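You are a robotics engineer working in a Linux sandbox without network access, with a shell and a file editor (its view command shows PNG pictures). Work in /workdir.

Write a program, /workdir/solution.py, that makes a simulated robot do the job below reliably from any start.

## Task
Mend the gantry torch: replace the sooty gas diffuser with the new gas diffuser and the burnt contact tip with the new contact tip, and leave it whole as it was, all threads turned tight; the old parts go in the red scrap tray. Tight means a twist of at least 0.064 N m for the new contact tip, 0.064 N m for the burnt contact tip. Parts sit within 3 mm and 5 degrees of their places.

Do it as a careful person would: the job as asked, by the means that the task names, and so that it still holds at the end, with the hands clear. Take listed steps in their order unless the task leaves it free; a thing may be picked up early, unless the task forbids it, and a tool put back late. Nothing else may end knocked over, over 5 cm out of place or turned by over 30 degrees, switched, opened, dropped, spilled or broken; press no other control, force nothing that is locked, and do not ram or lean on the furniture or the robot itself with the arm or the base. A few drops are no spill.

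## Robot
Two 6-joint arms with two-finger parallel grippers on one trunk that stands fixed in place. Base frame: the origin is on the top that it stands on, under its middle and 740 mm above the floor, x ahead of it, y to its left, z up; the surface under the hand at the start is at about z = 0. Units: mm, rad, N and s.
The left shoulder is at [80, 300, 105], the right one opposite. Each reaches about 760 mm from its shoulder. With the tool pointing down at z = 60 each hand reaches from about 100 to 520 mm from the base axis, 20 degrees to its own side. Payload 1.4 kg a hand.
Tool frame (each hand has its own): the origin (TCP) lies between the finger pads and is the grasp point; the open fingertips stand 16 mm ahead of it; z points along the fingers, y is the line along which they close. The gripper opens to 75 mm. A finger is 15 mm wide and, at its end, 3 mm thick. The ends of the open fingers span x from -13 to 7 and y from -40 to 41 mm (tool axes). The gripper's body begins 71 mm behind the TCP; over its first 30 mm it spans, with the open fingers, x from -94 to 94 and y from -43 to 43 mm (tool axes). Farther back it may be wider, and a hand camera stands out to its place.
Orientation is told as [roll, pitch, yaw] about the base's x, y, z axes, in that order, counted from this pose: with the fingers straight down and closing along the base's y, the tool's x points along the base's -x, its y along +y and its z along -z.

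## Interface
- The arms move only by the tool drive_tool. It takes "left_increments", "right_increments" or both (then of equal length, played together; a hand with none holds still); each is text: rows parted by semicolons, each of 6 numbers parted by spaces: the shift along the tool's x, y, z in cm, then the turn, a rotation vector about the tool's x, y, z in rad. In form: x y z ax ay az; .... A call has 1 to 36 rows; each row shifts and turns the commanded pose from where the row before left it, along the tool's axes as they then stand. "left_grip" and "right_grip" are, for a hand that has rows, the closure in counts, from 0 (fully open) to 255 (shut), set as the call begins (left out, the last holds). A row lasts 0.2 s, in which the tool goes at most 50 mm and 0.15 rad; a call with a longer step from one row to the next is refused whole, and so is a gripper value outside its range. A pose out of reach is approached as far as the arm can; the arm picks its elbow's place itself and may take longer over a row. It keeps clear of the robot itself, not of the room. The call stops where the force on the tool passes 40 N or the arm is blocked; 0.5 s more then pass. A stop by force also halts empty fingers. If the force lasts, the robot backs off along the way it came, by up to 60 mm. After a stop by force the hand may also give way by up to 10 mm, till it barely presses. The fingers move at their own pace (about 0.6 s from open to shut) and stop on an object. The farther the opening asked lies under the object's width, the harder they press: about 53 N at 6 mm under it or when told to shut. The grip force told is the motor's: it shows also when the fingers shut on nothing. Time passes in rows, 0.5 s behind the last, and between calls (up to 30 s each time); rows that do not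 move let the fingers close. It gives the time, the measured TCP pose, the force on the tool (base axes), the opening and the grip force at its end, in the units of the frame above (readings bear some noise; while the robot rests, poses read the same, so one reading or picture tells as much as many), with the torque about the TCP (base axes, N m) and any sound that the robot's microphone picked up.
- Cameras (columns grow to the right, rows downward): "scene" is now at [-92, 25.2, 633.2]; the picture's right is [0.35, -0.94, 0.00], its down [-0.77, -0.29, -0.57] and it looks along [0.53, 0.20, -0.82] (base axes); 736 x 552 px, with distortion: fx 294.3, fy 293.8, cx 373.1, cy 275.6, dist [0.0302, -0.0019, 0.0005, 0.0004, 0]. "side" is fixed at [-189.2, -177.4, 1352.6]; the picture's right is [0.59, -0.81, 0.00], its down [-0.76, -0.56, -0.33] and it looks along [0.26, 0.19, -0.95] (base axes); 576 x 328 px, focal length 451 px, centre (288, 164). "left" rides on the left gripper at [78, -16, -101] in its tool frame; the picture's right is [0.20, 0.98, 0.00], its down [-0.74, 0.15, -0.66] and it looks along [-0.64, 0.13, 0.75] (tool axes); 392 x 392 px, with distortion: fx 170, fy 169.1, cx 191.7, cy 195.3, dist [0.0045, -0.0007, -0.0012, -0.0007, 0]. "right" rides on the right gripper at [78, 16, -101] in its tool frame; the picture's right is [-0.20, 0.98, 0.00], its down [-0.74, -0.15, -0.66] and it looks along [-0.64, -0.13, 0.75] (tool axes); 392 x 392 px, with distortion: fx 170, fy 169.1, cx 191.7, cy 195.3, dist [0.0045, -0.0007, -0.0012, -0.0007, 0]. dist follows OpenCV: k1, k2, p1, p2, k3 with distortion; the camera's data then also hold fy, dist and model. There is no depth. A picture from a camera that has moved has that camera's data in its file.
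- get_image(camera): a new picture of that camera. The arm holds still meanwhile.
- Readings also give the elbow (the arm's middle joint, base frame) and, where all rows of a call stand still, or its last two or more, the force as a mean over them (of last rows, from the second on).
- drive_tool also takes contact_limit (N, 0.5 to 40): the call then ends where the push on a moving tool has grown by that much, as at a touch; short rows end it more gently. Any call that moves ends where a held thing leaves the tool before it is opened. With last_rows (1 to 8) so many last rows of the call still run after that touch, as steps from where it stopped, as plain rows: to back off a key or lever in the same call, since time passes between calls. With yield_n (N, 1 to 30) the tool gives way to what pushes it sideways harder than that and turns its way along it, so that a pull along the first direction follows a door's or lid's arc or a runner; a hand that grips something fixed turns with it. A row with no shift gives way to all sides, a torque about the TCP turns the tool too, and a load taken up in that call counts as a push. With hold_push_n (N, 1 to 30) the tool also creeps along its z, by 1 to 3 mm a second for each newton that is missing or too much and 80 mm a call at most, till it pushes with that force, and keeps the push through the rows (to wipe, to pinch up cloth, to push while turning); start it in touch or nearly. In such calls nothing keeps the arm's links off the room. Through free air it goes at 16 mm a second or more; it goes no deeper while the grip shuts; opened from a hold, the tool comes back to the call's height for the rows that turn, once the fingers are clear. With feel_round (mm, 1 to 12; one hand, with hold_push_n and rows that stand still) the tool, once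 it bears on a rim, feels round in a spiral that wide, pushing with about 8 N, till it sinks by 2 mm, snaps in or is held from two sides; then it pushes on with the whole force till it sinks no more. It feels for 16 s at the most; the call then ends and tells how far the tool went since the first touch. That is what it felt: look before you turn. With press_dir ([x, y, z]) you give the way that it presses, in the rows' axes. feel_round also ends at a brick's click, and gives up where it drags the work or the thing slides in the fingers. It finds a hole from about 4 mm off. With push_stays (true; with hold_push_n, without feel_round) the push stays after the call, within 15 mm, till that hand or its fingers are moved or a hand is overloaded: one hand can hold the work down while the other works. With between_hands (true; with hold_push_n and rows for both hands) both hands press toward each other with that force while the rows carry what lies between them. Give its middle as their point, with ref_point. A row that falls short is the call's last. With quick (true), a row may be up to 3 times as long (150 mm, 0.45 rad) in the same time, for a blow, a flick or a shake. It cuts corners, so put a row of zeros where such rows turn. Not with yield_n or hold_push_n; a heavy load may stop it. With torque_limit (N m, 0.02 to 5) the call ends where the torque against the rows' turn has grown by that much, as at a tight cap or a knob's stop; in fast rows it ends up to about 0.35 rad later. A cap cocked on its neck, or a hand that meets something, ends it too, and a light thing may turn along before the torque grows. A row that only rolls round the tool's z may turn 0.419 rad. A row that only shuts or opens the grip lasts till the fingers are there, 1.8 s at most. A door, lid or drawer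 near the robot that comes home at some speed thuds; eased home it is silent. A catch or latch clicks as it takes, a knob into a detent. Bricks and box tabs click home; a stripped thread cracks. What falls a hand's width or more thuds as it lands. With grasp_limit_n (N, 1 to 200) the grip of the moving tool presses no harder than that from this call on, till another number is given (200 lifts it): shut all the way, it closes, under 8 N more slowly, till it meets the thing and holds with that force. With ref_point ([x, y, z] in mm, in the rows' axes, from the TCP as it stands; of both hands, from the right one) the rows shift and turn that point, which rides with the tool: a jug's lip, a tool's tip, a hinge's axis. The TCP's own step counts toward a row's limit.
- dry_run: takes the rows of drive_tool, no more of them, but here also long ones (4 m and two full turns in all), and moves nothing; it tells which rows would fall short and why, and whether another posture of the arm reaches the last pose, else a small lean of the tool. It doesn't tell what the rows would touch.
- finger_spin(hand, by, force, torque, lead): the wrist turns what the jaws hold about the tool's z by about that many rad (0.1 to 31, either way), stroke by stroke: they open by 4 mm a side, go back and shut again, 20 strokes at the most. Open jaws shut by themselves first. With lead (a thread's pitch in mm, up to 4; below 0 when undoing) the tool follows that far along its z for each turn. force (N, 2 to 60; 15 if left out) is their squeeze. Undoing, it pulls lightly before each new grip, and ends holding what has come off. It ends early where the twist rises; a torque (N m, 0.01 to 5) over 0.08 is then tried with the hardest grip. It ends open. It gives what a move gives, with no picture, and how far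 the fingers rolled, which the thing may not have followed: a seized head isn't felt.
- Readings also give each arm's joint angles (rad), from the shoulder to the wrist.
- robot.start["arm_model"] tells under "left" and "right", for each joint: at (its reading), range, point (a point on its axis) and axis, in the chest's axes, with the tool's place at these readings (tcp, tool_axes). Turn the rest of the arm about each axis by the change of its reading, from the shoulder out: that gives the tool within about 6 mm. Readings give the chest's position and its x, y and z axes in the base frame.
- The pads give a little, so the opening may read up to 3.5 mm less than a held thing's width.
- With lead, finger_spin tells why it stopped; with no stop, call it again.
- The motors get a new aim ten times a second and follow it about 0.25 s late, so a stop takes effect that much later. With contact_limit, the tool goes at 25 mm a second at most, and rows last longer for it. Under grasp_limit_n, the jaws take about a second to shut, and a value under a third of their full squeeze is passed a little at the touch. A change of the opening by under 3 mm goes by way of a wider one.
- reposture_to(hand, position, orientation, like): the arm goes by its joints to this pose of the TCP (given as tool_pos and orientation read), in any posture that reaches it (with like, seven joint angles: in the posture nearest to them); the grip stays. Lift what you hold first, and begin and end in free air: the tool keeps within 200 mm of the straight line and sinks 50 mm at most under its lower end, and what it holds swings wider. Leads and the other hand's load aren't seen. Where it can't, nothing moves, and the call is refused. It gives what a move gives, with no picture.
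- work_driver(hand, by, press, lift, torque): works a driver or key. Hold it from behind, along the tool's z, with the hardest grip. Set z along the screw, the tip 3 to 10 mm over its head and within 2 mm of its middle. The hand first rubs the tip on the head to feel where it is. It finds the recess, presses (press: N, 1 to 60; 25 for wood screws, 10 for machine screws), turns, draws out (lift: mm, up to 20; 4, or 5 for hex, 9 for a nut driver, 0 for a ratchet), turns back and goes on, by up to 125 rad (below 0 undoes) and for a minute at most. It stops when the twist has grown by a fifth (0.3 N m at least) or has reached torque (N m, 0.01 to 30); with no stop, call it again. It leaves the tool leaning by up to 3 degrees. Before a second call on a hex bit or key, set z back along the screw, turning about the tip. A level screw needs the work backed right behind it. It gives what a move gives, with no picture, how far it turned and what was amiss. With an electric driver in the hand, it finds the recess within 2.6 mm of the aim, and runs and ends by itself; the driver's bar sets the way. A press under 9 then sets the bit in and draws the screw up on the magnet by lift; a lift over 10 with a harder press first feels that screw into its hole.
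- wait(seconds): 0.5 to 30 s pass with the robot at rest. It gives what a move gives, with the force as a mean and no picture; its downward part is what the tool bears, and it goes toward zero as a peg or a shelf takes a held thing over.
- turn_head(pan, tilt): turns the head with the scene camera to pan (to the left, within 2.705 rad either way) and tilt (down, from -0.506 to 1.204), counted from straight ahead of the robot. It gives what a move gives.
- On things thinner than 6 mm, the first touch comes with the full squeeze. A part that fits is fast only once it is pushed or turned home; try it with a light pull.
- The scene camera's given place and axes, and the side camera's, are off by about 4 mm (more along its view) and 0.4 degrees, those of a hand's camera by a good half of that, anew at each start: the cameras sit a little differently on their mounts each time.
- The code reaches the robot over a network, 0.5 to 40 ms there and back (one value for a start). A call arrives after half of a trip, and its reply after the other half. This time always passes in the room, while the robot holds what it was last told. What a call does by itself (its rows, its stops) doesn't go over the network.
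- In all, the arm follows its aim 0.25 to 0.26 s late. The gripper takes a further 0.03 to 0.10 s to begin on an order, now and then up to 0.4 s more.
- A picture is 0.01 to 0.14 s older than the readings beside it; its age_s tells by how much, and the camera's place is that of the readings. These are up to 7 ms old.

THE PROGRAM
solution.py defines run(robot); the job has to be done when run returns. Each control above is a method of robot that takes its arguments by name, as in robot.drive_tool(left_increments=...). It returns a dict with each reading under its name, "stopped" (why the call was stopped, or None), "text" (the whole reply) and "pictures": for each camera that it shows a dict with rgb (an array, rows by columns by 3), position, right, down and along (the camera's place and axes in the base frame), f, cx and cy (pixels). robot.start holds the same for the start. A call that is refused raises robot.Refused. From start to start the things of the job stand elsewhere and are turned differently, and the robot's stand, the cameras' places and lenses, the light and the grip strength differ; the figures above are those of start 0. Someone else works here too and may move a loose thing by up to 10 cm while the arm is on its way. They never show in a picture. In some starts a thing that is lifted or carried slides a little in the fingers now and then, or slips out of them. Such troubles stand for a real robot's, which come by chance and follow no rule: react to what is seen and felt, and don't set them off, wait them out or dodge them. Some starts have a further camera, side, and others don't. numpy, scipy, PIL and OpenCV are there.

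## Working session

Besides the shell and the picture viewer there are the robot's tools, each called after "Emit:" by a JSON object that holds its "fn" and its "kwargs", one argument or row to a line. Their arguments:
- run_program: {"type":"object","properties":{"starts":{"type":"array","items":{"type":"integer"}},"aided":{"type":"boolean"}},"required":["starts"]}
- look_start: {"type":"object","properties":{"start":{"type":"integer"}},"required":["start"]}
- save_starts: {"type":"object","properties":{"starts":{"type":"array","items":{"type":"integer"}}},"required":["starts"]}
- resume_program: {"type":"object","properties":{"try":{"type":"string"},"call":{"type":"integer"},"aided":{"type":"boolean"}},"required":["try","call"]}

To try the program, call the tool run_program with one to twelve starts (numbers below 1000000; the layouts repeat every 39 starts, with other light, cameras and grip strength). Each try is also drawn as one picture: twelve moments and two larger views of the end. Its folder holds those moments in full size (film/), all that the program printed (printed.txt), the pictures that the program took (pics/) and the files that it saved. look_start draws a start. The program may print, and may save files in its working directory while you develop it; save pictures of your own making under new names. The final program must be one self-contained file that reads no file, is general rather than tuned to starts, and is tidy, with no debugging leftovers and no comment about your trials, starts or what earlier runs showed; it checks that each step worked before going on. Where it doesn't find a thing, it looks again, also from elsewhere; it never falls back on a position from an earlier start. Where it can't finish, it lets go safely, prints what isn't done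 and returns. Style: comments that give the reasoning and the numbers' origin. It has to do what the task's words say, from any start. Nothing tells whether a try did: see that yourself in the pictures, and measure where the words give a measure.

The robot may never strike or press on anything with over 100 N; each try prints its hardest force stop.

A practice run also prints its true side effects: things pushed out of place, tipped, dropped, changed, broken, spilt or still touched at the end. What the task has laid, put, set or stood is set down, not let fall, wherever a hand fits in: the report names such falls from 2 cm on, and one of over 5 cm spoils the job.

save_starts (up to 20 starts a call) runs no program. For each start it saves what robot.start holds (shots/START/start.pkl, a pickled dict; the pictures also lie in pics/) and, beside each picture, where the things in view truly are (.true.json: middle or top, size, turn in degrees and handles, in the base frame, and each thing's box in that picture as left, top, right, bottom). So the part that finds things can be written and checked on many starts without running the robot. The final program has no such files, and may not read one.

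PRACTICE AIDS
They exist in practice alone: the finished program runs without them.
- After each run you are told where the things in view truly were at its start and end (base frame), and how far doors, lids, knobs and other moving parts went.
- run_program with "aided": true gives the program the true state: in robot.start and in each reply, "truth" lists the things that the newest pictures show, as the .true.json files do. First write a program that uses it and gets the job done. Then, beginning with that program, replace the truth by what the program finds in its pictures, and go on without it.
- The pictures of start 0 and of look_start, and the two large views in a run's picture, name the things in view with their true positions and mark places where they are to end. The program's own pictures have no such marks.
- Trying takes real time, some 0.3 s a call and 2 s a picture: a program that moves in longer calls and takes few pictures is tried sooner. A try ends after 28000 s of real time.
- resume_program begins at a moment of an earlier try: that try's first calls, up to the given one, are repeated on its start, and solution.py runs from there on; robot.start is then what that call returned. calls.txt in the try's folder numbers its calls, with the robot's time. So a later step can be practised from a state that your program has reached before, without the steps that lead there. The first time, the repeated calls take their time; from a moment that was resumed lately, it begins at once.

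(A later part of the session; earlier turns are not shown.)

```bash
cd /workdir/dev; ls; wc -l k_*.py; cat k_steps.py
```

```text
L6.pkl
L6b.pkl
L7.pkl
__pycache__
ba0.py
ba1.py
ba2.py
ba2g.py
ba3.py
base.py
build.py
cam.py
count
crop.py
e.py
ed.py
fing.py
fit0.py
head.txt
k_arm.py
k_cell.py
k_find.py
k_geom.py
k_job.py
k_room.py
k_steps.py
k_test.py
k_vis.py
kin0.py
lg
play.py
plot.py
probe_drop.py
probe_hide.py
probe_k.py
probe_press.py
probe_pull.py
sheet.py
show.py
sm.py
sol_wrap.py
solution_v1.py
solution_v2.py
solution_v3.py
t1.py
t10.py
t11.py
t12.py
t13.py
t14.py
t15.py
t16.py
t17.py
t18.py
t19.py
t2.py
t20.py
t21.py
t22.py
t23.py
t24.py
t25.py
t3.py
t4.py
t5.py
t6.py
t7.py
t8.py
t9.py
v.py
vis.py
wrap.py
x1.py
   258 k_arm.py
   301 k_cell.py
   337 k_find.py
   155 k_geom.py
   291 k_job.py
   176 k_room.py
   376 k_steps.py
    43 k_test.py
   292 k_vis.py
  2229 total
from k_job import *

# ---------------------------------------------------------------------------
# The job
# ---------------------------------------------------------------------------

HOLDER_TOP = 101.0
PITCH = 1.0  # mm; a right-hand thread of four turns
FIRST_TWIST = -np.radians(45)
# Places to try for an opening, in steps along and across the hand's heading. The camera
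# measures a held part well across its line of sight, less well along it.
HOPS = [(0, 0), (0, 0), (1, 0), (-1, 0), (0, 0), (2, 0), (-2, 0), (0, 1), (0, -1),
        (1, 1), (-1, -1), (1, -1), (-1, 1), (3, 0), (-3, 0)]
HOP = 1.7  # mm; the chamfers catch a part from about 1.4 mm off
# Squeezed with 22 N, the hexagon slips round in the pads near 0.3 N m, which spares the
# thread. The twist is read to about 0.03 N m, so one that reads 0.17 N m over the joints'
# friction is well above the 0.064 N m that are asked.
TIGHTENING_FORCE, TIGHT_TWIST = 22, 0.17


class Job(Handler):
    # -- threads

    def turning_plans(self, part, way_round, goals=None):
        """Plans whose arc turns the tip by two flats, or by one where there is no room for that."""
        plans, opening = [], part.width + 17
        for rank, held in enumerate(grips_on(part, (0.28, 0.42, 0.18))):
            for arm in self.arms:
                room = self.room(arm, part)
                ways = {way.spin: way for way in self.ways(room, part, part.frame, held, opening)}
                stranded = goals and not any(self.ways(room, part, goal, held, opening) for goal in goals(arm))
                for first, steps in np.ndindex(len(HEADINGS), 9):
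                    arc = [ways.get(HEADINGS[(first + way_round * i) % len(HEADINGS)]) for i in range(steps + 1)]
                    if steps in (4, 8) and all(arc):
                        cost = np.mean([way.cost for way in arc]) + 3 * rank + 25 * (steps == 4) + 60 * bool(stranded)
                        plans.append(Plan(cost, arm, held, opening, arc[0], [way.hand for way in arc]))
        return sorted(plans, key=lambda plan: plan.cost)

    def holds_fast(self, arm):
        """A light pull: a thread keeps the hand within a millimetre, else it rises by 4 to 8."""
        arm.follow([arm.link], free=False)
        before = arm.hand
        arm.move(raised(before, 8), stride=4.0, free=False)
        self.rose = arm.hand[2, 3] - before[2, 3]  # dev
        return arm.hand[2, 3] - before[2, 3] < 2.8

    def swing_back(self, plan, arc):
        plan.arm.jaws(plan.opening)
        plan.arm.move(*arc[::-1], stride=35.0)

    def unscrew(self, part, goals):
        """Turns the tip out stroke by stroke, and ends holding it."""
        plan = self.approach(part, self.turning_plans(part, 1, goals))
        arm, planned = plan.arm, part.frame[2, 3]
        gain = PITCH * (len(plan.arc) - 1) / len(HEADINGS)
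        for stroke in range(int(8 * PITCH / gain)):
            arc = [raised(hand, part.frame[2, 3] - planned) for hand in plan.arc]
            if stroke % 4 == 0:
                self.look(arm)
            self.grip_on_torch(arm, part, arc[0], plan.held)
            arm.move(*[raised(hand, gain) for hand in arc[1:]], stride=35.0, free=False)
            part.frame = raised(part.frame, min(gain, part.seat + part.play - part.frame[2, 3]))
            if part.frame[2, 3] > part.seat + 2.5:
                held = inverse(arm.hand) @ part.frame
                if not self.holds_fast(arm):
                    part.frame = arm.hand @ held
                    self.lift(arm, part, raised(arc[-1], 45))
                    return arm
            arm.follow([arm.link], free=False)
            self.swing_back(plan, arc[:-1])
        raise Trouble(f"the {part.name} does not come out")

    def tighten(self, part):
        """Turns the tip in until two strokes in a row meet the twist of its seat."""
        plan = self.approach(part, self.turning_plans(part, -1))
        arm, planned, felt = plan.arm, part.frame[2, 3], 0
        gain = PITCH * (len(plan.arc) - 1) / len(HEADINGS)

        def twist_at(hand):
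            arm.move(hand, stride=35.0, free=False)
            return arm.reply[arm.name + "_ft_torque"][2]

        self.look(arm)
        arm.move(plan.arc[0], stride=10.0)
        friction = max(np.mean([twist_at(hand) for hand in plan.arc[1:]]), 0.03)  # with open jaws
        self.friction = friction  # dev
        self.swing_back(plan, plan.arc[:-1])
        for stroke in range(int(8 * PITCH / gain)):
            arc = [raised(hand, part.frame[2, 3] - planned) for hand in plan.arc]
            if stroke % 4 == 3:
                self.look(arm)
            overdue = stroke * gain > part.play + 1  # then the pads may be slipping early
            self.grip_on_torch(arm, part, arc[0], plan.held, TIGHTENING_FORCE * (1.6 if overdue else 1))
            self.twists = []  # dev
            if part.frame[2, 3] > part.seat + 1.2:
                step = len(arc) - 1
                arm.move(*[raised(hand, -1.5) for hand in arc[1:]], stride=35.0, free=False)
            else:  # the twist shows for some 20 degrees before the hexagon slips; it is read every 15
                for step in range(1, len(arc)):
                    twist = twist_at(raised(arc[step], -1.5)) - friction
                    self.twists.append(round(twist, 2))  # dev
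                    if twist > TIGHT_TWIST:
                        break
                felt = felt + 1 if twist > TIGHT_TWIST else 0
            part.frame = raised(part.frame, max(-gain, part.seat - part.frame[2, 3]))
            if felt == 2:
                arm.jaws(plan.opening)
                arm.move(raised(arm.hand, 45), stride=12.0)
                return arm
            self.swing_back(plan, arc[:step])
        raise Trouble(f"the {part.name} does not get tight")

    # -- putting parts on

    def foot_height(self, arm):
        return (arm.hand @ arm.held)[2, 3]

    def tries(self, arm, entry, depth, twist=0.0):
        """Brings the load over the torch and lowers it at one place after another, aiming
        `depth` below the height `entry` at which it may catch. Yields each time, with the
        hand's pose for its foot at height 0."""
        part = arm.load
        _, way, _ = self.bring(arm, [part.home], twist)
        clear = max(entry, *(other.seat + other.length for other in self.things if other.mounted), HOLDER_TOP) + 5
        for count, offset in enumerate(HOPS):
            if count in (5, 10):  # it may have slid since it was measured
                arm.move(raised(arm.hand, way.hover[2, 3] - arm.hand[2, 3]), stride=10.0)
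                self.measure_load(arm, self.look(arm))
            hand = about_axis(way.spin) @ pose((*HOP * np.array(offset), 0)) @ inverse(arm.held)
            if count % 5 == 0:
                arm.move(raised(hand, clear), stride=10.0)
                self.look(arm)
                arm.settle(raised(hand, clear), 0.8, arm.held[:3, 3])
            arm.move(raised(hand, entry + 4), stride=10.0)
            arm.settle(raised(hand, entry + 4), 0.5, arm.held[:3, 3], height=1.2)
            arm.move(raised(hand, entry - depth), stride=3.0, free=False)
            self.check_grip(arm, part)
            stopped_at = self.foot_height(arm)
            yield hand
            if count < 2 and abs(stopped_at - entry) < 4:
                # It stood on the rim, whose height is known. That tells where it sits along the
                # camera's line of sight (doubt 2 mm; the height is felt to 0.5 mm).
                sight = unit(carry(arm.held, part.middle) - arm.mount[:3, 3])
                rise = sight @ hand[2, :3]
                arm.held = pose(sight * (entry - stopped_at) * rise / (rise**2 + (0.5 / 2) ** 2)) @ arm.held
            arm.move(raised(arm.hand, entry + 5 - self.foot_height(arm)), stride=4.0, free=False)
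        raise Trouble(f"the {part.name} does not go on")

    def leave_mounted(self, arm):
        part = arm.load
        part.mounted, part.frame = True, raised(part.home, part.play)
        self.let_go(arm, part, 55 * UP)

    def slide_on(self, arm, entry):
        """Slides the diffuser or the nozzle down the torch until it rests."""
        part = arm.load
        rest, jams = part.seat + part.play, 0
        for hand in self.tries(arm, entry, 8):
            if self.foot_height(arm) < entry - 3.5:
                arm.move(raised(hand, rest - 3), stride=4.0, free=False)
                if self.foot_height(arm) < rest + 5:
                    return self.leave_mounted(arm)
                jams += 1
                if jams == 4:  # it is held aslant, and wants a fresh grip
                    raise Trouble(f"the {part.name} jams on the way down")

    def start_thread(self, arm):
        """Sets the tip into the holder and turns it, until a pull shows that the thread has it."""
        for hand in self.tries(arm, HOLDER_TOP, 7, FIRST_TWIST):
            if norm((arm.hand @ arm.held - hand @ arm.held)[:2, 3]) > 3.2:
                continue  # it has skidded along the rim
            arm.move(*[about_axis(FIRST_TWIST * i / 3) @ raised(hand, HOLDER_TOP - 7) for i in (1, 2, 3)], free=False)
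            if self.holds_fast(arm):
                return self.leave_mounted(arm)

    def press_home(self, part):
        """Takes a fresh, centred grip and presses the nozzle over its O-rings. The joints give,
        so the aim goes ever deeper: one step beyond the snap, or to twice the rings' force."""
        plan = self.approach(part, self.plans(part, grips_on(part, (0.15, 0.28, 0.42)), lambda arm: [part.home]))
        arm, hand = plan.arm, plan.way.hand
        self.look(arm)
        self.grip_on_torch(arm, part, hand, plan.held, 40)
        gripped, snapped = arm.hand, False
        for depth in range(14, 50, 5):
            arm.move(raised(hand, -depth), stride=4.0, free=False)
            if snapped or arm.reply[arm.name + "_ft_force"][2] > 24:
                break
            snapped = "snap" in arm.reply["text"]
            # The wrist gives too, which would cock the nozzle; so the aim tilts against that.
            hand = hand @ pose(rotation=turn(-LEFTWARD * step_of(inverse(gripped) @ arm.hand)[3:]))
        snapped = snapped or "snap" in arm.reply["text"]
        self.let_go(arm, part, 55 * UP)
        return arm, snapped

    # -- the steps; each takes up from wherever an earlier go at it ended

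    def locate(self, part):
        """Brings the knowledge of the bench up to date, and finds the part if it is lost."""
        if part.frame is not None:
            self.survey()
            return
        try:
            self.search(part, self.lost_over_torch)
        except Trouble:
            if part is not self.old_diffuser:
                raise
            self.uncover(part)

    def uncover(self, part):
        """The diffuser sits loose inside the nozzle, which can take it along to the bench and
        then stands over it. So the nozzle is set somewhere else."""
        self.locate(self.nozzle)
        arm = self.fetch(self.nozzle, lambda arm: self.spots_for(arm, self.nozzle, [pose()]))
        part.frame = pose((arm.hand @ arm.held)[:3, 3] * FLAT)  # keeps that place free
        try:
            self.put_aside(arm)
        finally:
            part.frame = None
        self.search(part)

    def check_on_torch(self, arm, part, expected):
        share = self.share_seen(self.look(arm), part, part.frame if expected else part.home)
        self.share = share  # dev
        if (share > 0.5) != expected:
            part.mounted, part.frame = False, None
            raise Trouble(f"the {part.name} is {'not' if expected else 'still'} on the torch")

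    def take_nozzle_off(self):
        part = self.nozzle
        self.locate(part)
        if part.mounted:
            plans = self.plans(part, grips_on(part, UPRIGHT_LEANS[:4]), lambda arm: self.spots_for(arm, part, [pose()]))
            self.put_aside(self.take_off(part, plans))
            self.search(part)

    def tray_spots(self, arm, part):
        """Places in the tray for a part, standing or lying as it is now."""
        frame = arm.hand @ arm.held if arm.load is part else part.frame
        return [self.tray.frame @ pose((0, y, Tray.FLOOR) - carry(posture, part.middle) * FLAT) @ posture
                for y in (-30, 30, 0) for posture in (part.postures[:1] if frame[2, 2] > 0.7 else part.postures[1::6])]

    def scrap(self, part):
        self.locate(part)
        if self.tray.frame is None:
            self.search(self.tray)
        if self.in_tray(part):
            return

        def goals(arm):
            return self.tray_spots(arm, part)

        if not part.mounted:
            arm = self.fetch(part, goals, upright=False)
        elif part is self.old_tip:
            arm = self.unscrew(part, goals)
        else:
            arm = self.take_off(part, self.plans(part, grips_on(part, UPRIGHT_LEANS[:4]), goals))
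        for _ in range(4):
            goal, way, view = self.bring(arm, goals(arm), count=len(goals(arm)))
            expected = self.tray.frame
            if not self.sees(view, self.tray, arm):
                self.search(self.tray)
            elif norm((self.tray.frame - expected)[:3, 3]) < 8:
                break
        else:
            raise Trouble("the scrap tray is not where it seemed")
        self.set_down(arm, goal, way)
        self.check_scrapped(arm, part)

    def check_scrapped(self, arm, part):
        view = self.look(arm)
        floor = painted(view, [Solid(pose(part.frame[:3, 3]), 0, 10, radius=40).outline()])
        size = painted(view, [carry(part.frame, piece) for piece in part.pieces]).sum()
        share = (soot(*tones(view)) * floor * self.shown(view, arm, part)).sum() / size
        self.share = share  # dev
        if share < 0.2:
            part.frame = None
            raise Trouble(f"the {part.name} is not seen in the tray")

    def fit_diffuser(self):
        part = self.new_diffuser
        self.locate(part)
        if not part.mounted:
            arm = self.fetch(part, lambda arm: [part.home])
            self.slide_on(arm, HOLDER_TOP)
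            self.check_on_torch(arm, part, True)

    def fit_tip(self):
        part = self.new_tip
        self.locate(part)
        if not part.mounted:
            self.start_thread(self.fetch(part, lambda arm: [part.home], twist=FIRST_TWIST))
            self.park()
        self.check_on_torch(self.tighten(part), part, True)

    def fit_nozzle(self):
        part = self.nozzle
        self.locate(part)
        if not part.mounted:
            self.slide_on(self.fetch(part, lambda arm: [part.home]), self.new_diffuser.seat + 20)
            self.park()
        arm, snapped = self.press_home(part)
        frame, agreeing = part.fit_outline(self.look(arm), arm, raised(part.home, 3), (0.5, 0.5, 6, 0.01, 0.01))
        self.fitted = step_of(inverse(part.home) @ frame), agreeing  # dev
        proud = max(frame[2, 3] - part.seat, 0)  # a picture tells it to some 2 mm
        part.frame = raised(part.home, proud)
        if agreeing < 30:
            self.check_on_torch(arm, part, True)
        if proud > (5 if snapped else 2.5):
            raise Trouble("the nozzle is not home")

    def finish(self):
        """A last look at the bench, in case someone has taken the scrap out again."""
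        self.scrap(self.old_tip)
        self.scrap(self.old_diffuser)
        self.park()

    def recover(self):
        """After trouble: whatever is still held is set down, and the arms are parked."""
        if self.base is None:
            return
        reply = self.robot.wait(seconds=1.5)  # jaws that have lost their part are shut by then
        for arm in self.arms:
            arm.take(reply)
            near_torch = norm(arm.hand[:2, 3]) < 40
            if not is_parked(arm):
                self.lost_over_torch = near_torch
                arm.troubled.append(arm.link)
            if arm.load and not arm.holds(arm.load):
                arm.load = None
            if not arm.load and arm.opening < 40 and (near_torch or arm.hand[2, 3] < 60):
                arm.jaws(arm.opening + 14)
        self.rise()
        self.park()
        for arm in self.arms:
            if arm.load:
                self.put_aside(arm)
        self.park()

    def prepare(self):
        if self.base is None:
            self.set_up()
        for arm in self.arms:
            if not arm.calibrated:
                self.calibrate(arm)
        for thing in self.tray, self.new_tip, self.new_diffuser:
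            if thing.frame is None:
                self.search(thing)

    def attempt(self, name, step):
        for count in range(6):
            try:
                if count:
                    self.recover()
                step()
                return True
            except (Trouble, self.robot.Refused) as trouble:
                print(f"Trouble in the step '{name}': {trouble}")
        return False

    def run(self):
        self.lost_over_torch = False
        steps = [("find the torch, the tray and the new parts", self.prepare),
                 ("take the nozzle off", self.take_nozzle_off),
                 ("put the burnt contact tip in the scrap tray", lambda: self.scrap(self.old_tip)),
                 ("put the sooty gas diffuser in the scrap tray", lambda: self.scrap(self.old_diffuser)),
                 ("fit the new gas diffuser", self.fit_diffuser),
                 ("screw the new contact tip in tight", self.fit_tip),
                 ("put the nozzle back on", self.fit_nozzle),
                 ("check the scrap and take the hands clear", self.finish)]
        for index, (name, step) in enumerate(steps):
            if not self.attempt(name, step):
                self.attempt("let go safely", self.recover)
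                print("Not done:", "; ".join(name for name, _ in steps[index:]))
                return
        print("The torch is mended.")
```

```bash
cd /workdir/dev; cat k_room.py k_arm.py
```

```text
from k_arm import *

# ---------------------------------------------------------------------------
# Room to move: the hand as spheres, everything else as solids
# ---------------------------------------------------------------------------


class Solid:
    """A prism along its frame's z whose section is a rectangle grown by a radius.
    `berth` is how far the hand would like to stay from it."""

    def __init__(self, frame, low, high, half=(0, 0), radius=0.0, berth=12.0):
        self.frame, self.low, self.high = frame, low, high
        self.half, self.radius, self.berth = np.array(half, float), radius, berth

    def spans(self, place):
        return (abs(carry(inverse(self.frame), place)[:2]) < self.half).all()

    def outline(self):
        """Points on the surface, whose hull is the solid."""
        ring = circle((0, 0, 0), 1, 16)[0] @ turn(UP * 0.01)
        ring = ring * self.radius + np.sign(ring) * [*self.half, 0]
        heights = np.linspace(self.low, self.high, int((self.high - self.low) / 40) + 2)
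        return carry(self.frame, (ring + heights[:, None, None] * UP).reshape(-1, 3))


BENCH = Solid(pose(), -50, 0, (2000, 2000), berth=0)
PLATE = Solid(pose((0, 65, 0)), 0, PLATE_TOP, (45, 105), berth=2)
BLACK_NECK = [Solid(along((0, 0, 27), LEFTWARD), 0, 80, radius=12),  # its level run
              Solid(pose(), 23, 50, radius=12.5),  # elbow
              Solid(pose(), 50, 65, radius=14)]  # collar
TORCH = [*BLACK_NECK,
         Solid(pose((0, 102, 0)), 0, 46, (25, 23)),  # clamp
         Solid(along((0, 0, 27), LEFTWARD), 124, 165, radius=17),  # hose nut
         Solid(pose(), 65, 79, radius=11),  # the nozzle's seat
         Solid(pose(), 79, 101, radius=6.5)]  # the tip's holder


def robot_solids(base):
    """The head's post and the arms' columns, each with its foot. The robot itself refuses
    to bring a hand within some 30 mm of them."""
    return [Solid(base, 0, 30, radius=54, berth=20), Solid(base, 0, 150, radius=34, berth=35),
            Solid(base @ along((0, 0, 130), unit(np.array([-0.55, 0, 1]))), 0, 320, radius=30, berth=35),
            *(Solid(base @ pose((60, y, 0)), 0, 150, radius=52, berth=35) for y in (300, -300)),
            *(Solid(base @ pose((60, y, 0)), 0, 6, (40, 104), berth=4) for y in (300, -300))]


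def arm_solids(arm):
    """Upper arm, forearm and hand of an arm at rest."""
    hand, points, _ = arm.chain(arm.link)
    limbs = [Solid(along(a, unit(b - a)), -35, norm(b - a) + 35, radius=56, berth=30)
             for a, b in zip(points[1:3], points[2:4])]
    return limbs + [Solid(hand, -260, 16, (80, 50), 22, berth=35)]


def finger_spheres():
    """One finger, from its outline: x, distance out from the pad's face, z, radius."""
    spheres = []
    for z in 14, 9, 3, -4, -12, -22, -34, -48, -62, -76:
        radius = np.interp(z, [-62, -45, -25, -15, 15], [32, 25, 13, 8, 2.5]) / 2
        back = np.interp(z, [-62, -26, -3, 15], [-70, -37, -21, -5.5]) + radius
        count = int((6 - radius - back) / max(1.3 * radius, 4)) + 2
        spheres += [(x, radius, z, radius) for x in np.linspace(back, 6 - radius, count)]
    return np.array(spheres)


FINGER = finger_spheres()
BODY = np.array([(x, y, -88, 26) for x in (-76, -46, -16) for y in (-26, 0, 26)]
                + [(-44, 0, -125, 40), (-44, 0, -166, 45), (-56, 0, -205, 58)], float)


def hand_spheres(name, opening):
    """Spheres (x, y, z, radius) round the fingers, the body and the camera on its stalk."""
    finger = FINGER + [0, opening / 2, 0, 0]
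    camera = [(82, -16 * SIDE[name], -108, 28), (45, -12 * SIDE[name], -113, 14), (20, -8 * SIDE[name], -117, 14)]
    return np.vstack([finger, finger * [1, -1, 1, 1], BODY, camera])


# The joints' ranges, less what friction makes the command lead; the elbow stays a little bent.
LOWEST = np.array([-2.4, -1.4, 0.55, -1.46, -1.44, -1.99])
HIGHEST = np.array([2.4, 1.9, 2.9, 1.47, 1.44, 1.99])
# Out of the head camera's view of the bench and of the other arm's way, yet inside the
# bench's edge, where a wall may stand.
PARKED = {name: backward(hand_at(turn(UP * 0.6 * side) @ [195, 0, 110], 0.6 * side, 0.3))
          for name, side in SIDE.items()}


def in_range(link, slack=0.03):
    return link is not None and (link > LOWEST - slack).all() and (link < HIGHEST + slack).all()


def is_parked(arm):
    return abs(arm.link - PARKED[arm.name]).max() < 0.06


class Room:
    """The solids round an arm, for judging its postures and finding ways between them."""

    def __init__(self, arm, solids):
        self.arm = arm
        self.into = np.array([inverse(solid.frame) for solid in solids])
        self.sizes = np.array([[*s.half, s.radius, s.low, s.high] for s in solids]).T[..., None]
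        self.berth = np.array([solid.berth for solid in solids])

    def gaps(self, spheres):
        """Each solid's distance from the nearest of some spheres (x, y, z, radius)."""
        x, y, z = np.moveaxis(self.into[:, :3, :3] @ spheres[:, :3].T + self.into[:, :3, 3:], 1, 0)
        half_x, half_y, radius, low, high = self.sizes
        x, y, end = abs(x) - half_x, abs(y) - half_y, np.maximum(low - z, z - high)
        side = np.hypot(np.maximum(x, 0), np.maximum(y, 0)) + np.minimum(np.maximum(x, y), 0) - radius
        distance = np.hypot(np.maximum(side, 0), np.maximum(end, 0)) + np.minimum(np.maximum(side, end), 0)
        return (distance - spheres[:, 3]).min(1)

    def gaps_at(self, link, spheres):
        """The same for the arm in a posture, with spheres that are given in its tool frame."""
        hand, points, axes = self.arm.chain(link)
        motor = points[4] + 75 * axes[4]  # that of the wrist's side swing juts out along its axis
        limbs = np.c_[[points[2], (points[2] + points[3]) / 2, points[3], motor], [55, 45, 45, 42]]
        return self.gaps(np.vstack([np.c_[carry(hand, spheres[:, :3]), spheres[:, 3]], limbs]))

    def cost(self, hand, spheres, margin=0.0):
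        """How awkward a hand pose is: near solids, near the wrist's limits, far stretched or
        folded, or like one that has led to trouble."""
        link = self.arm.angles_for(hand)
        if not in_range(link, 0):
            return np.inf
        gaps = self.gaps_at(link, spheres) - margin
        if gaps.min() < -0.5:
            return np.inf
        return (np.sum(np.maximum(self.berth - gaps, 0) ** 2 / (self.berth + 1)) + link[4] ** 2
                + 0.5 * link[5] ** 2 + 300 * max(link[3] - 1.32, 0) ** 2 + 8 * max(1.2 - link[2], 0) ** 2
                + 40 * max(link[2] - 2.45, 0) ** 2 + 8 * sum(abs(link - other).max() < 0.2 for other in self.arm.troubled))

    def hides(self, place, hand):
        """Whether a solid stands between a place and the camera of a hand."""
        sight = unit(self.arm.camera_on(hand)[:3, 3] - place)
        return self.gaps(np.c_[place + np.arange(20, 120, 5)[:, None] * sight, np.full(20, 5)]).min() < 0

    def shows_plate(self, hand):
        """Whether a hand's camera sees enough of the plate to measure the arm's errors. Its
        picture reaches 1.15 times the depth to each side, and the plate is 210 mm long."""
        x, y, depth = carry(inverse(self.arm.camera_on(hand)), PLATE.frame[:3, 3])
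        return max(abs(x), abs(y)) < 1.5 * depth

    def aloft(self, link, radius):
        """A posture with the same swing and roll that has the hand well above the torch."""
        high = backward(hand_at((radius, 0, 130), 0, 0.45))
        return np.array([link[0], *high[1:5], link[5]])

    def route(self, goal, spheres, margin=0.0):
        """Link angles from the present posture to another: straight if there is room, else
        level with the higher end, else aloft. Nothing is passed nearer than need be."""
        start = self.arm.link
        ends = np.minimum(self.gaps_at(start, spheres), self.gaps_at(goal, spheres))
        wanted = np.minimum(np.maximum(0.6 * self.berth, 18) + 0.6 * margin, ends) - 1
        hands = [self.arm.chain(link)[0] for link in (start, goal)]
        top = max(hand[2, 3] for hand in hands)
        stops = [[]] + [[self.arm.angles_for(raised(hand, top + more - hand[2, 3])) for hand in hands]
                        for more in (0, 25, 60)]
        stops += [vias for radius in (250, 200, 320) for vias in (
            [self.aloft(goal, radius)], [self.aloft(start, radius)],
            [self.aloft(start, radius), self.aloft(goal, radius)])]
        best = -np.inf, None
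        for vias in stops:
            if not all(map(in_range, vias)):
                continue
            corners = [start, *vias, goal]
            # Checked every 0.02 rad, some 8 mm of the hand; a row makes three such steps.
            path = np.vstack([np.linspace(a, b, 3 * int(abs(b - a).max() / 0.06) + 4)[1:]
                              for a, b in zip(corners, corners[1:]) if abs(b - a).max() > 1e-3 or b is goal])
            gaps = np.min([self.gaps_at(link, spheres) for link in path], 0)
            if (gaps >= wanted).all():
                return path[2::3]
            if (gaps >= np.minimum(8, ends - 3)).all():
                best = max(best, ((gaps - wanted).min(), path[2::3]), key=lambda entry: entry[0])
        return best[1]
from k_vis import *

# ---------------------------------------------------------------------------
# An arm: where it truly is, and how to bring it somewhere
# ---------------------------------------------------------------------------

# How far the command must lead each joint before friction lets it move (rad), and the
# share of that lead which only winds up the gear; both from stepping single joints.
FRICTION_LEAD = np.array([12, 21, 19, 19.5, 20, 17]) * 1e-3
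WIND_UP = np.array([0.34, 0.08, 0.03, 0.04, 0.12, 0.07])
JOINT_SETS = np.array(list(product((0, 1), repeat=6)))

# The errors that the hand camera measures against the torch: the joints' zeros, their
# bending under the arm's weight, a small rest that changes with the posture, and the
# shift and turn of the arm's foot and of the camera's mount.
ZEROS, BENDING, REST, FOOT, MOUNT = (slice(i, i + 6) for i in range(0, 30, 6))
USUAL_ERRORS = np.r_[np.array([0, 0, 0, 0, 0, 0, 0, 1.5, 0, 9, 18, 0]) * 1e-3, np.zeros(18)]
REST_SPREAD = 0.9e-3
ERROR_SPREAD = np.r_[[0.045] * 6, np.array([0.01, 2, 3, 8, 8, 0.01]) * 1e-3, [REST_SPREAD] * 6,
                     20, 10, 8, 0.015, 0.02, 0.015, [2.5] * 3, [0.004] * 3]


class Trouble(Exception):
    """A step did not go as it should."""


class Arm:
    def __init__(self, robot, name):
        self.robot, self.name = robot, name
        self.shoulder_in_base = pose((60, 300 * SIDE[name], 105))
        self.shoulder = self.shoulder_in_base  # in the world frame, once the torch is found
        self.errors, self.doubt = USUAL_ERRORS.copy(), np.diag(ERROR_SPREAD**2)
        self.reply = robot.start
        self.command = self.link = backward(self.tool_reading())
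        self.mount = (inverse(self.shoulder_in_base @ self.tool_reading())
                      @ given_pose(robot.start["pictures"][name]))
        self.lead, self.rest_lead = FRICTION_LEAD.copy(), np.zeros(6)
        self.in_step = self.sighted = self.calibrated = False
        self.troubled = []  # postures in which a step went wrong
        self.trail = []  # the paths by which it has come from its parking place
        self.load = self.held = None  # the part in the fingers, and its pose in the tool frame

    # -- readings and the error model

    def tool_reading(self):
        rotation = Rotation.from_euler("xyz", self.reply[self.name + "_orientation"]).as_matrix()
        return inverse(self.shoulder_in_base) @ pose(self.reply[self.name + "_tool_pos"], rotation @ FINGERS_DOWN)

    @property
    def opening(self):
        return self.reply[self.name + "_grip_width"]

    def take(self, reply):
        """Notes a reply's readings. What was known of a joint's rest error fades as it turns."""
        self.reply = reply
        a = reply[self.name + "_joint angles"]
        side = SIDE[self.name]
        told = np.array([-side * a[0], a[1], a[3], a[4], side * (a[5] - np.pi / 2), side * a[6]])
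        motors = (backward(self.tool_reading()) + told) / 2  # two readings with noise of their own
        link = motors - WIND_UP * (self.command - motors)
        kept = np.ones(len(self.errors))
        kept[REST] = 0.85 * np.exp(-abs(link - self.link) / 0.2)
        self.errors *= kept
        self.doubt = self.doubt * np.outer(kept, kept) + np.diag((1 - kept**2) * REST_SPREAD**2)
        self.link = link

    def offsets(self, link):
        return self.errors[ZEROS] + self.errors[REST] + self.errors[BENDING] * weight_torques(link)

    def foot(self):
        return self.shoulder @ nudge(self.errors[FOOT])

    def chain(self, link):
        """The true tool pose, joint points and joint axes at these link angles."""
        tool, points, axes = forward(link + self.offsets(link))
        foot = self.foot()
        return foot @ tool, carry(foot, points), axes @ foot[:3, :3].T

    @property
    def hand(self):
        return self.chain(self.link)[0]

    def camera_on(self, hand):
        return hand @ self.mount @ nudge(self.errors[MOUNT])

    def angles_for(self, hand):
        true = backward(inverse(self.foot()) @ hand)
        return None if true is None else true - self.offsets(true - self.offsets(true))

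    def camera_slopes(self):
        """The camera's step (shift of the world's origin, turn) for each of the errors."""
        hand, points, axes = self.chain(self.link)
        joints = np.c_[np.cross(points, axes), axes].T

        def own_steps(frame):
            rotation = frame[:3, :3]
            return np.block([[rotation, np.cross(frame[:3, 3], rotation.T).T], [np.zeros((3, 3)), rotation]])

        return np.hstack([joints, joints * weight_torques(self.link), joints,
                          own_steps(self.foot()), own_steps(self.camera_on(hand))])

    def learn(self, frame, covariance):
        """Kalman update of the errors from a camera pose that was fitted with their doubt as
        its prior; `covariance` is the doubt that this fit left."""
        slopes = self.camera_slopes()
        before = slopes @ self.doubt @ slopes.T
        gain = self.doubt @ slopes.T @ np.linalg.inv(before)
        for _ in range(3):
            self.errors += gain @ step_of(frame @ inverse(self.camera_on(self.hand)))
        self.doubt -= gain @ (before - covariance) @ gain.T

    def picture(self):
        picture = self.robot.get_image(camera=self.name)["pictures"][self.name]
        return View(picture, self.camera_on(self.hand))

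    def find_fingers(self, view):
        """Measures the camera's mount on the open fingers in its picture."""
        camera = self.mount @ nudge(self.errors[MOUNT])
        frame, view.frame = view.frame, camera
        # The fit moves the fingers in the camera's frame: the mount's step, reversed.
        def edges(moved, reach):
            points, found, normals = finger_edges(view, moved @ inverse(camera), reach)
            return carry(inverse(camera), points), found, normals

        before = self.doubt[MOUNT, MOUNT]
        step, covariance, count = match(view, edges, camera, before, (8, 6, 4, 3, 2.5))
        view.frame = frame
        if count < 50:
            return False
        gain = self.doubt[:, MOUNT] @ np.linalg.inv(before)
        self.errors -= gain @ step
        self.doubt -= gain @ (before - covariance) @ gain.T
        view.frame = self.camera_on(self.hand)
        return True

    # -- moving

    def rows(self, commands):
        """The arguments of drive_tool or dry_run that lead through joint commands."""
        tools = [forward(angles)[0] for angles in [self.command, *commands]]
        steps = [step_of(inverse(a) @ b) * [0.1, 0.1, 0.1, 1, 1, 1] for a, b in zip(tools, tools[1:])]
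        return {self.name + "_increments": "; ".join(" ".join(f"{v:.6f}" for v in s) for s in steps)}

    def allows(self, path, hands):
        """Whether the robot would let the arm along a path, and on through some hand poses,
        without meeting itself."""
        picks = np.unique(np.linspace(len(path) - 1, 0, 36 - len(hands)).round().astype(int))
        links = [path[i] for i in picks] + [self.angles_for(hand) for hand in hands]
        return (all(link is not None for link in links)
                and "fall short" not in self.robot.dry_run(**self.rows(links))["text"])

    def send(self, commands, closure=None, **options):
        """Plays joint commands as rows of drive_tool."""
        rows, ahead = [self.command], list(commands)
        while ahead:
            step = step_of(inverse(forward(rows[-1])[0]) @ forward(ahead[0])[0])
            if norm(step[:3]) > 45 or norm(step[3:]) > 0.14 or abs(ahead[0] - rows[-1]).max() > 0.15:
                ahead.insert(0, (rows[-1] + ahead[0]) / 2)  # too long for one row
            else:
                rows.append(ahead.pop(0))
        if closure is not None:
            options[self.name + "_grip"] = int(closure)
        for first in range(1, len(rows), 36):
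            reply = self.robot.drive_tool(**self.rows(rows[first:first + 36]), **options)
            self.command = rows[first:first + 36][-1]
            if reply["stopped"]:
                self.lose_step(reply)
                raise Trouble(f"the {self.name} arm stopped: {reply['stopped']}")
            self.take(reply)

    def lose_step(self, reply):
        """After a call that ended early the robot holds about where it is."""
        self.reply = reply
        self.command = backward(self.tool_reading())
        self.take(reply)
        self.in_step = False

    def get_in_step(self):
        """Rows only shift the command; this sets it outright. For free air."""
        tool = self.shoulder_in_base @ forward(self.link)[0]
        self.in_step = True
        try:
            reply = self.robot.reposture_to(
                hand=self.name, position=list(tool[:3, 3]),
                orientation=list(Rotation.from_matrix(tool[:3, :3] @ FINGERS_DOWN).as_euler("xyz")))
        except self.robot.Refused:
            return  # what is left of the difference is learnt as the lead at rest
        self.command = self.link
        self.take(reply)

    def follow(self, path, free=True, **options):
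        """Leads the joints along link angles, each by its friction's lead, and then lets the
        command fall back so that friction holds them. Free moves refine the leads."""
        path = np.array([self.link, *path])
        ways = np.sign(np.diff(path, axis=0)) * (np.ptp(path, axis=0) > 1.5e-3)
        commands = [path[0] + self.rest_lead + 0.8 * ways[0] * self.lead]
        commands += list(path[1:] + self.rest_lead + ways * self.lead)
        commands += [commands[-1]] * 2 + [path[-1] + self.rest_lead]
        self.send(commands, **options)
        if free and "leant on" in self.reply["text"]:
            raise Trouble(f"the {self.name} arm leans on something")
        if "out of reach" in self.reply["text"]:  # harmless if it was only the lead
            if abs(path[-1] - self.link).max() > 0.04:
                raise Trouble(f"the {self.name} arm would meet the robot")
        elif free:
            tail = np.array([np.argmax(np.r_[way[::-1] != way[-1], True]) for way in ways.T])
            travel = abs(path[-1] - path[len(path) - 1 - tail, np.arange(6)])
            short = np.clip(path[-1] - self.link, -0.012, 0.012) * (ways[-1] != 0)
            self.rest_lead += 0.3 * short * np.where(travel > 0.012, 1, 0.5)
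            self.lead = np.clip(self.lead + 0.12 * short * ways[-1], 0.7 * FRICTION_LEAD, 1.4 * FRICTION_LEAD)

    def line(self, start, end, stride=25.0):
        """Link angles along the straight line between hand poses, `stride` mm to a row."""
        step = step_of(inverse(start) @ end)
        count = int(max(norm(step[:3]), 250 * norm(step[3:])) / stride) + 1
        return [self.angles_for(start @ nudge(step * (i + 1) / count)) for i in range(count)]

    def move(self, *hands, stride=25.0, **options):
        stops = [self.hand, *hands]
        path = [angles for a, b in zip(stops, stops[1:]) for angles in self.line(a, b, stride)]
        if any(angles is None for angles in path):
            raise Trouble(f"a place is too far for the {self.name} arm")
        self.follow(path, **options)

    def settle(self, hand, within=0.6, point=(0, 0, 0), height=1.5):
        """Brings a point of the tool to where it lies in this hand pose: `within` so many mm
        across and `height` mm in height, the tool's tilt within 0.025 rad.

        Every joint that moves slips by some mrad at random, which is most of a millimetre at
        the tool. So each trim uses the set of joints that leaves the least expected error.
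        """
        goal, leads = carry(hand, point), (self.lead.copy(), self.rest_lead.copy())
        weights = within / np.array([within, within, height, 0.025, 0.025, 0.04])
        for _ in range(8):
            now, points, axes = self.chain(self.link)
            miss = weights * np.r_[goal - carry(now, point), turn_of(hand[:3, :3] @ now[:3, :3].T)]
            if max(norm(miss[:2]), abs(miss[2]), norm(miss[3:])) < within:
                break
            levers = weights * np.c_[np.cross(axes, carry(now, point) - points), axes]
            changes = np.array([np.linalg.solve(used @ used.T + 9 * np.eye(6), used @ miss)
                                for used in JOINT_SETS[..., None] * levers])
            changes *= abs(changes) > 0.002  # less would not overcome the friction
            slips = (changes != 0) @ (0.12 * FRICTION_LEAD * norm(levers)) ** 2
            errors = norm(miss - changes @ levers) ** 2 + np.where(changes.any(1), slips, np.inf)
            self.follow([self.link + changes[errors.argmin()]])
        if norm(goal - carry(self.hand, point)) > 5:
            self.lead, self.rest_lead = leads  # it is held up, so its misses told nothing of friction
            raise Trouble(f"the {self.name} hand does not get to its place")

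    def holds(self, part):
        """The pads give by up to 3.5 mm; across its corners a tip is 1.7 mm wider."""
        return -3.5 < self.opening - part.width < 2.5

    def jaws(self, opening, force=200):
        """Sets the opening; shutting on a thing, the jaws press with `force` at most."""
        closure = np.clip(round(255 * (1 - opening / FULL_OPENING)), 0, 255)
        self.send([self.command] * (3 if force == 200 else 7), closure, grasp_limit_n=force)
        return self.opening
```

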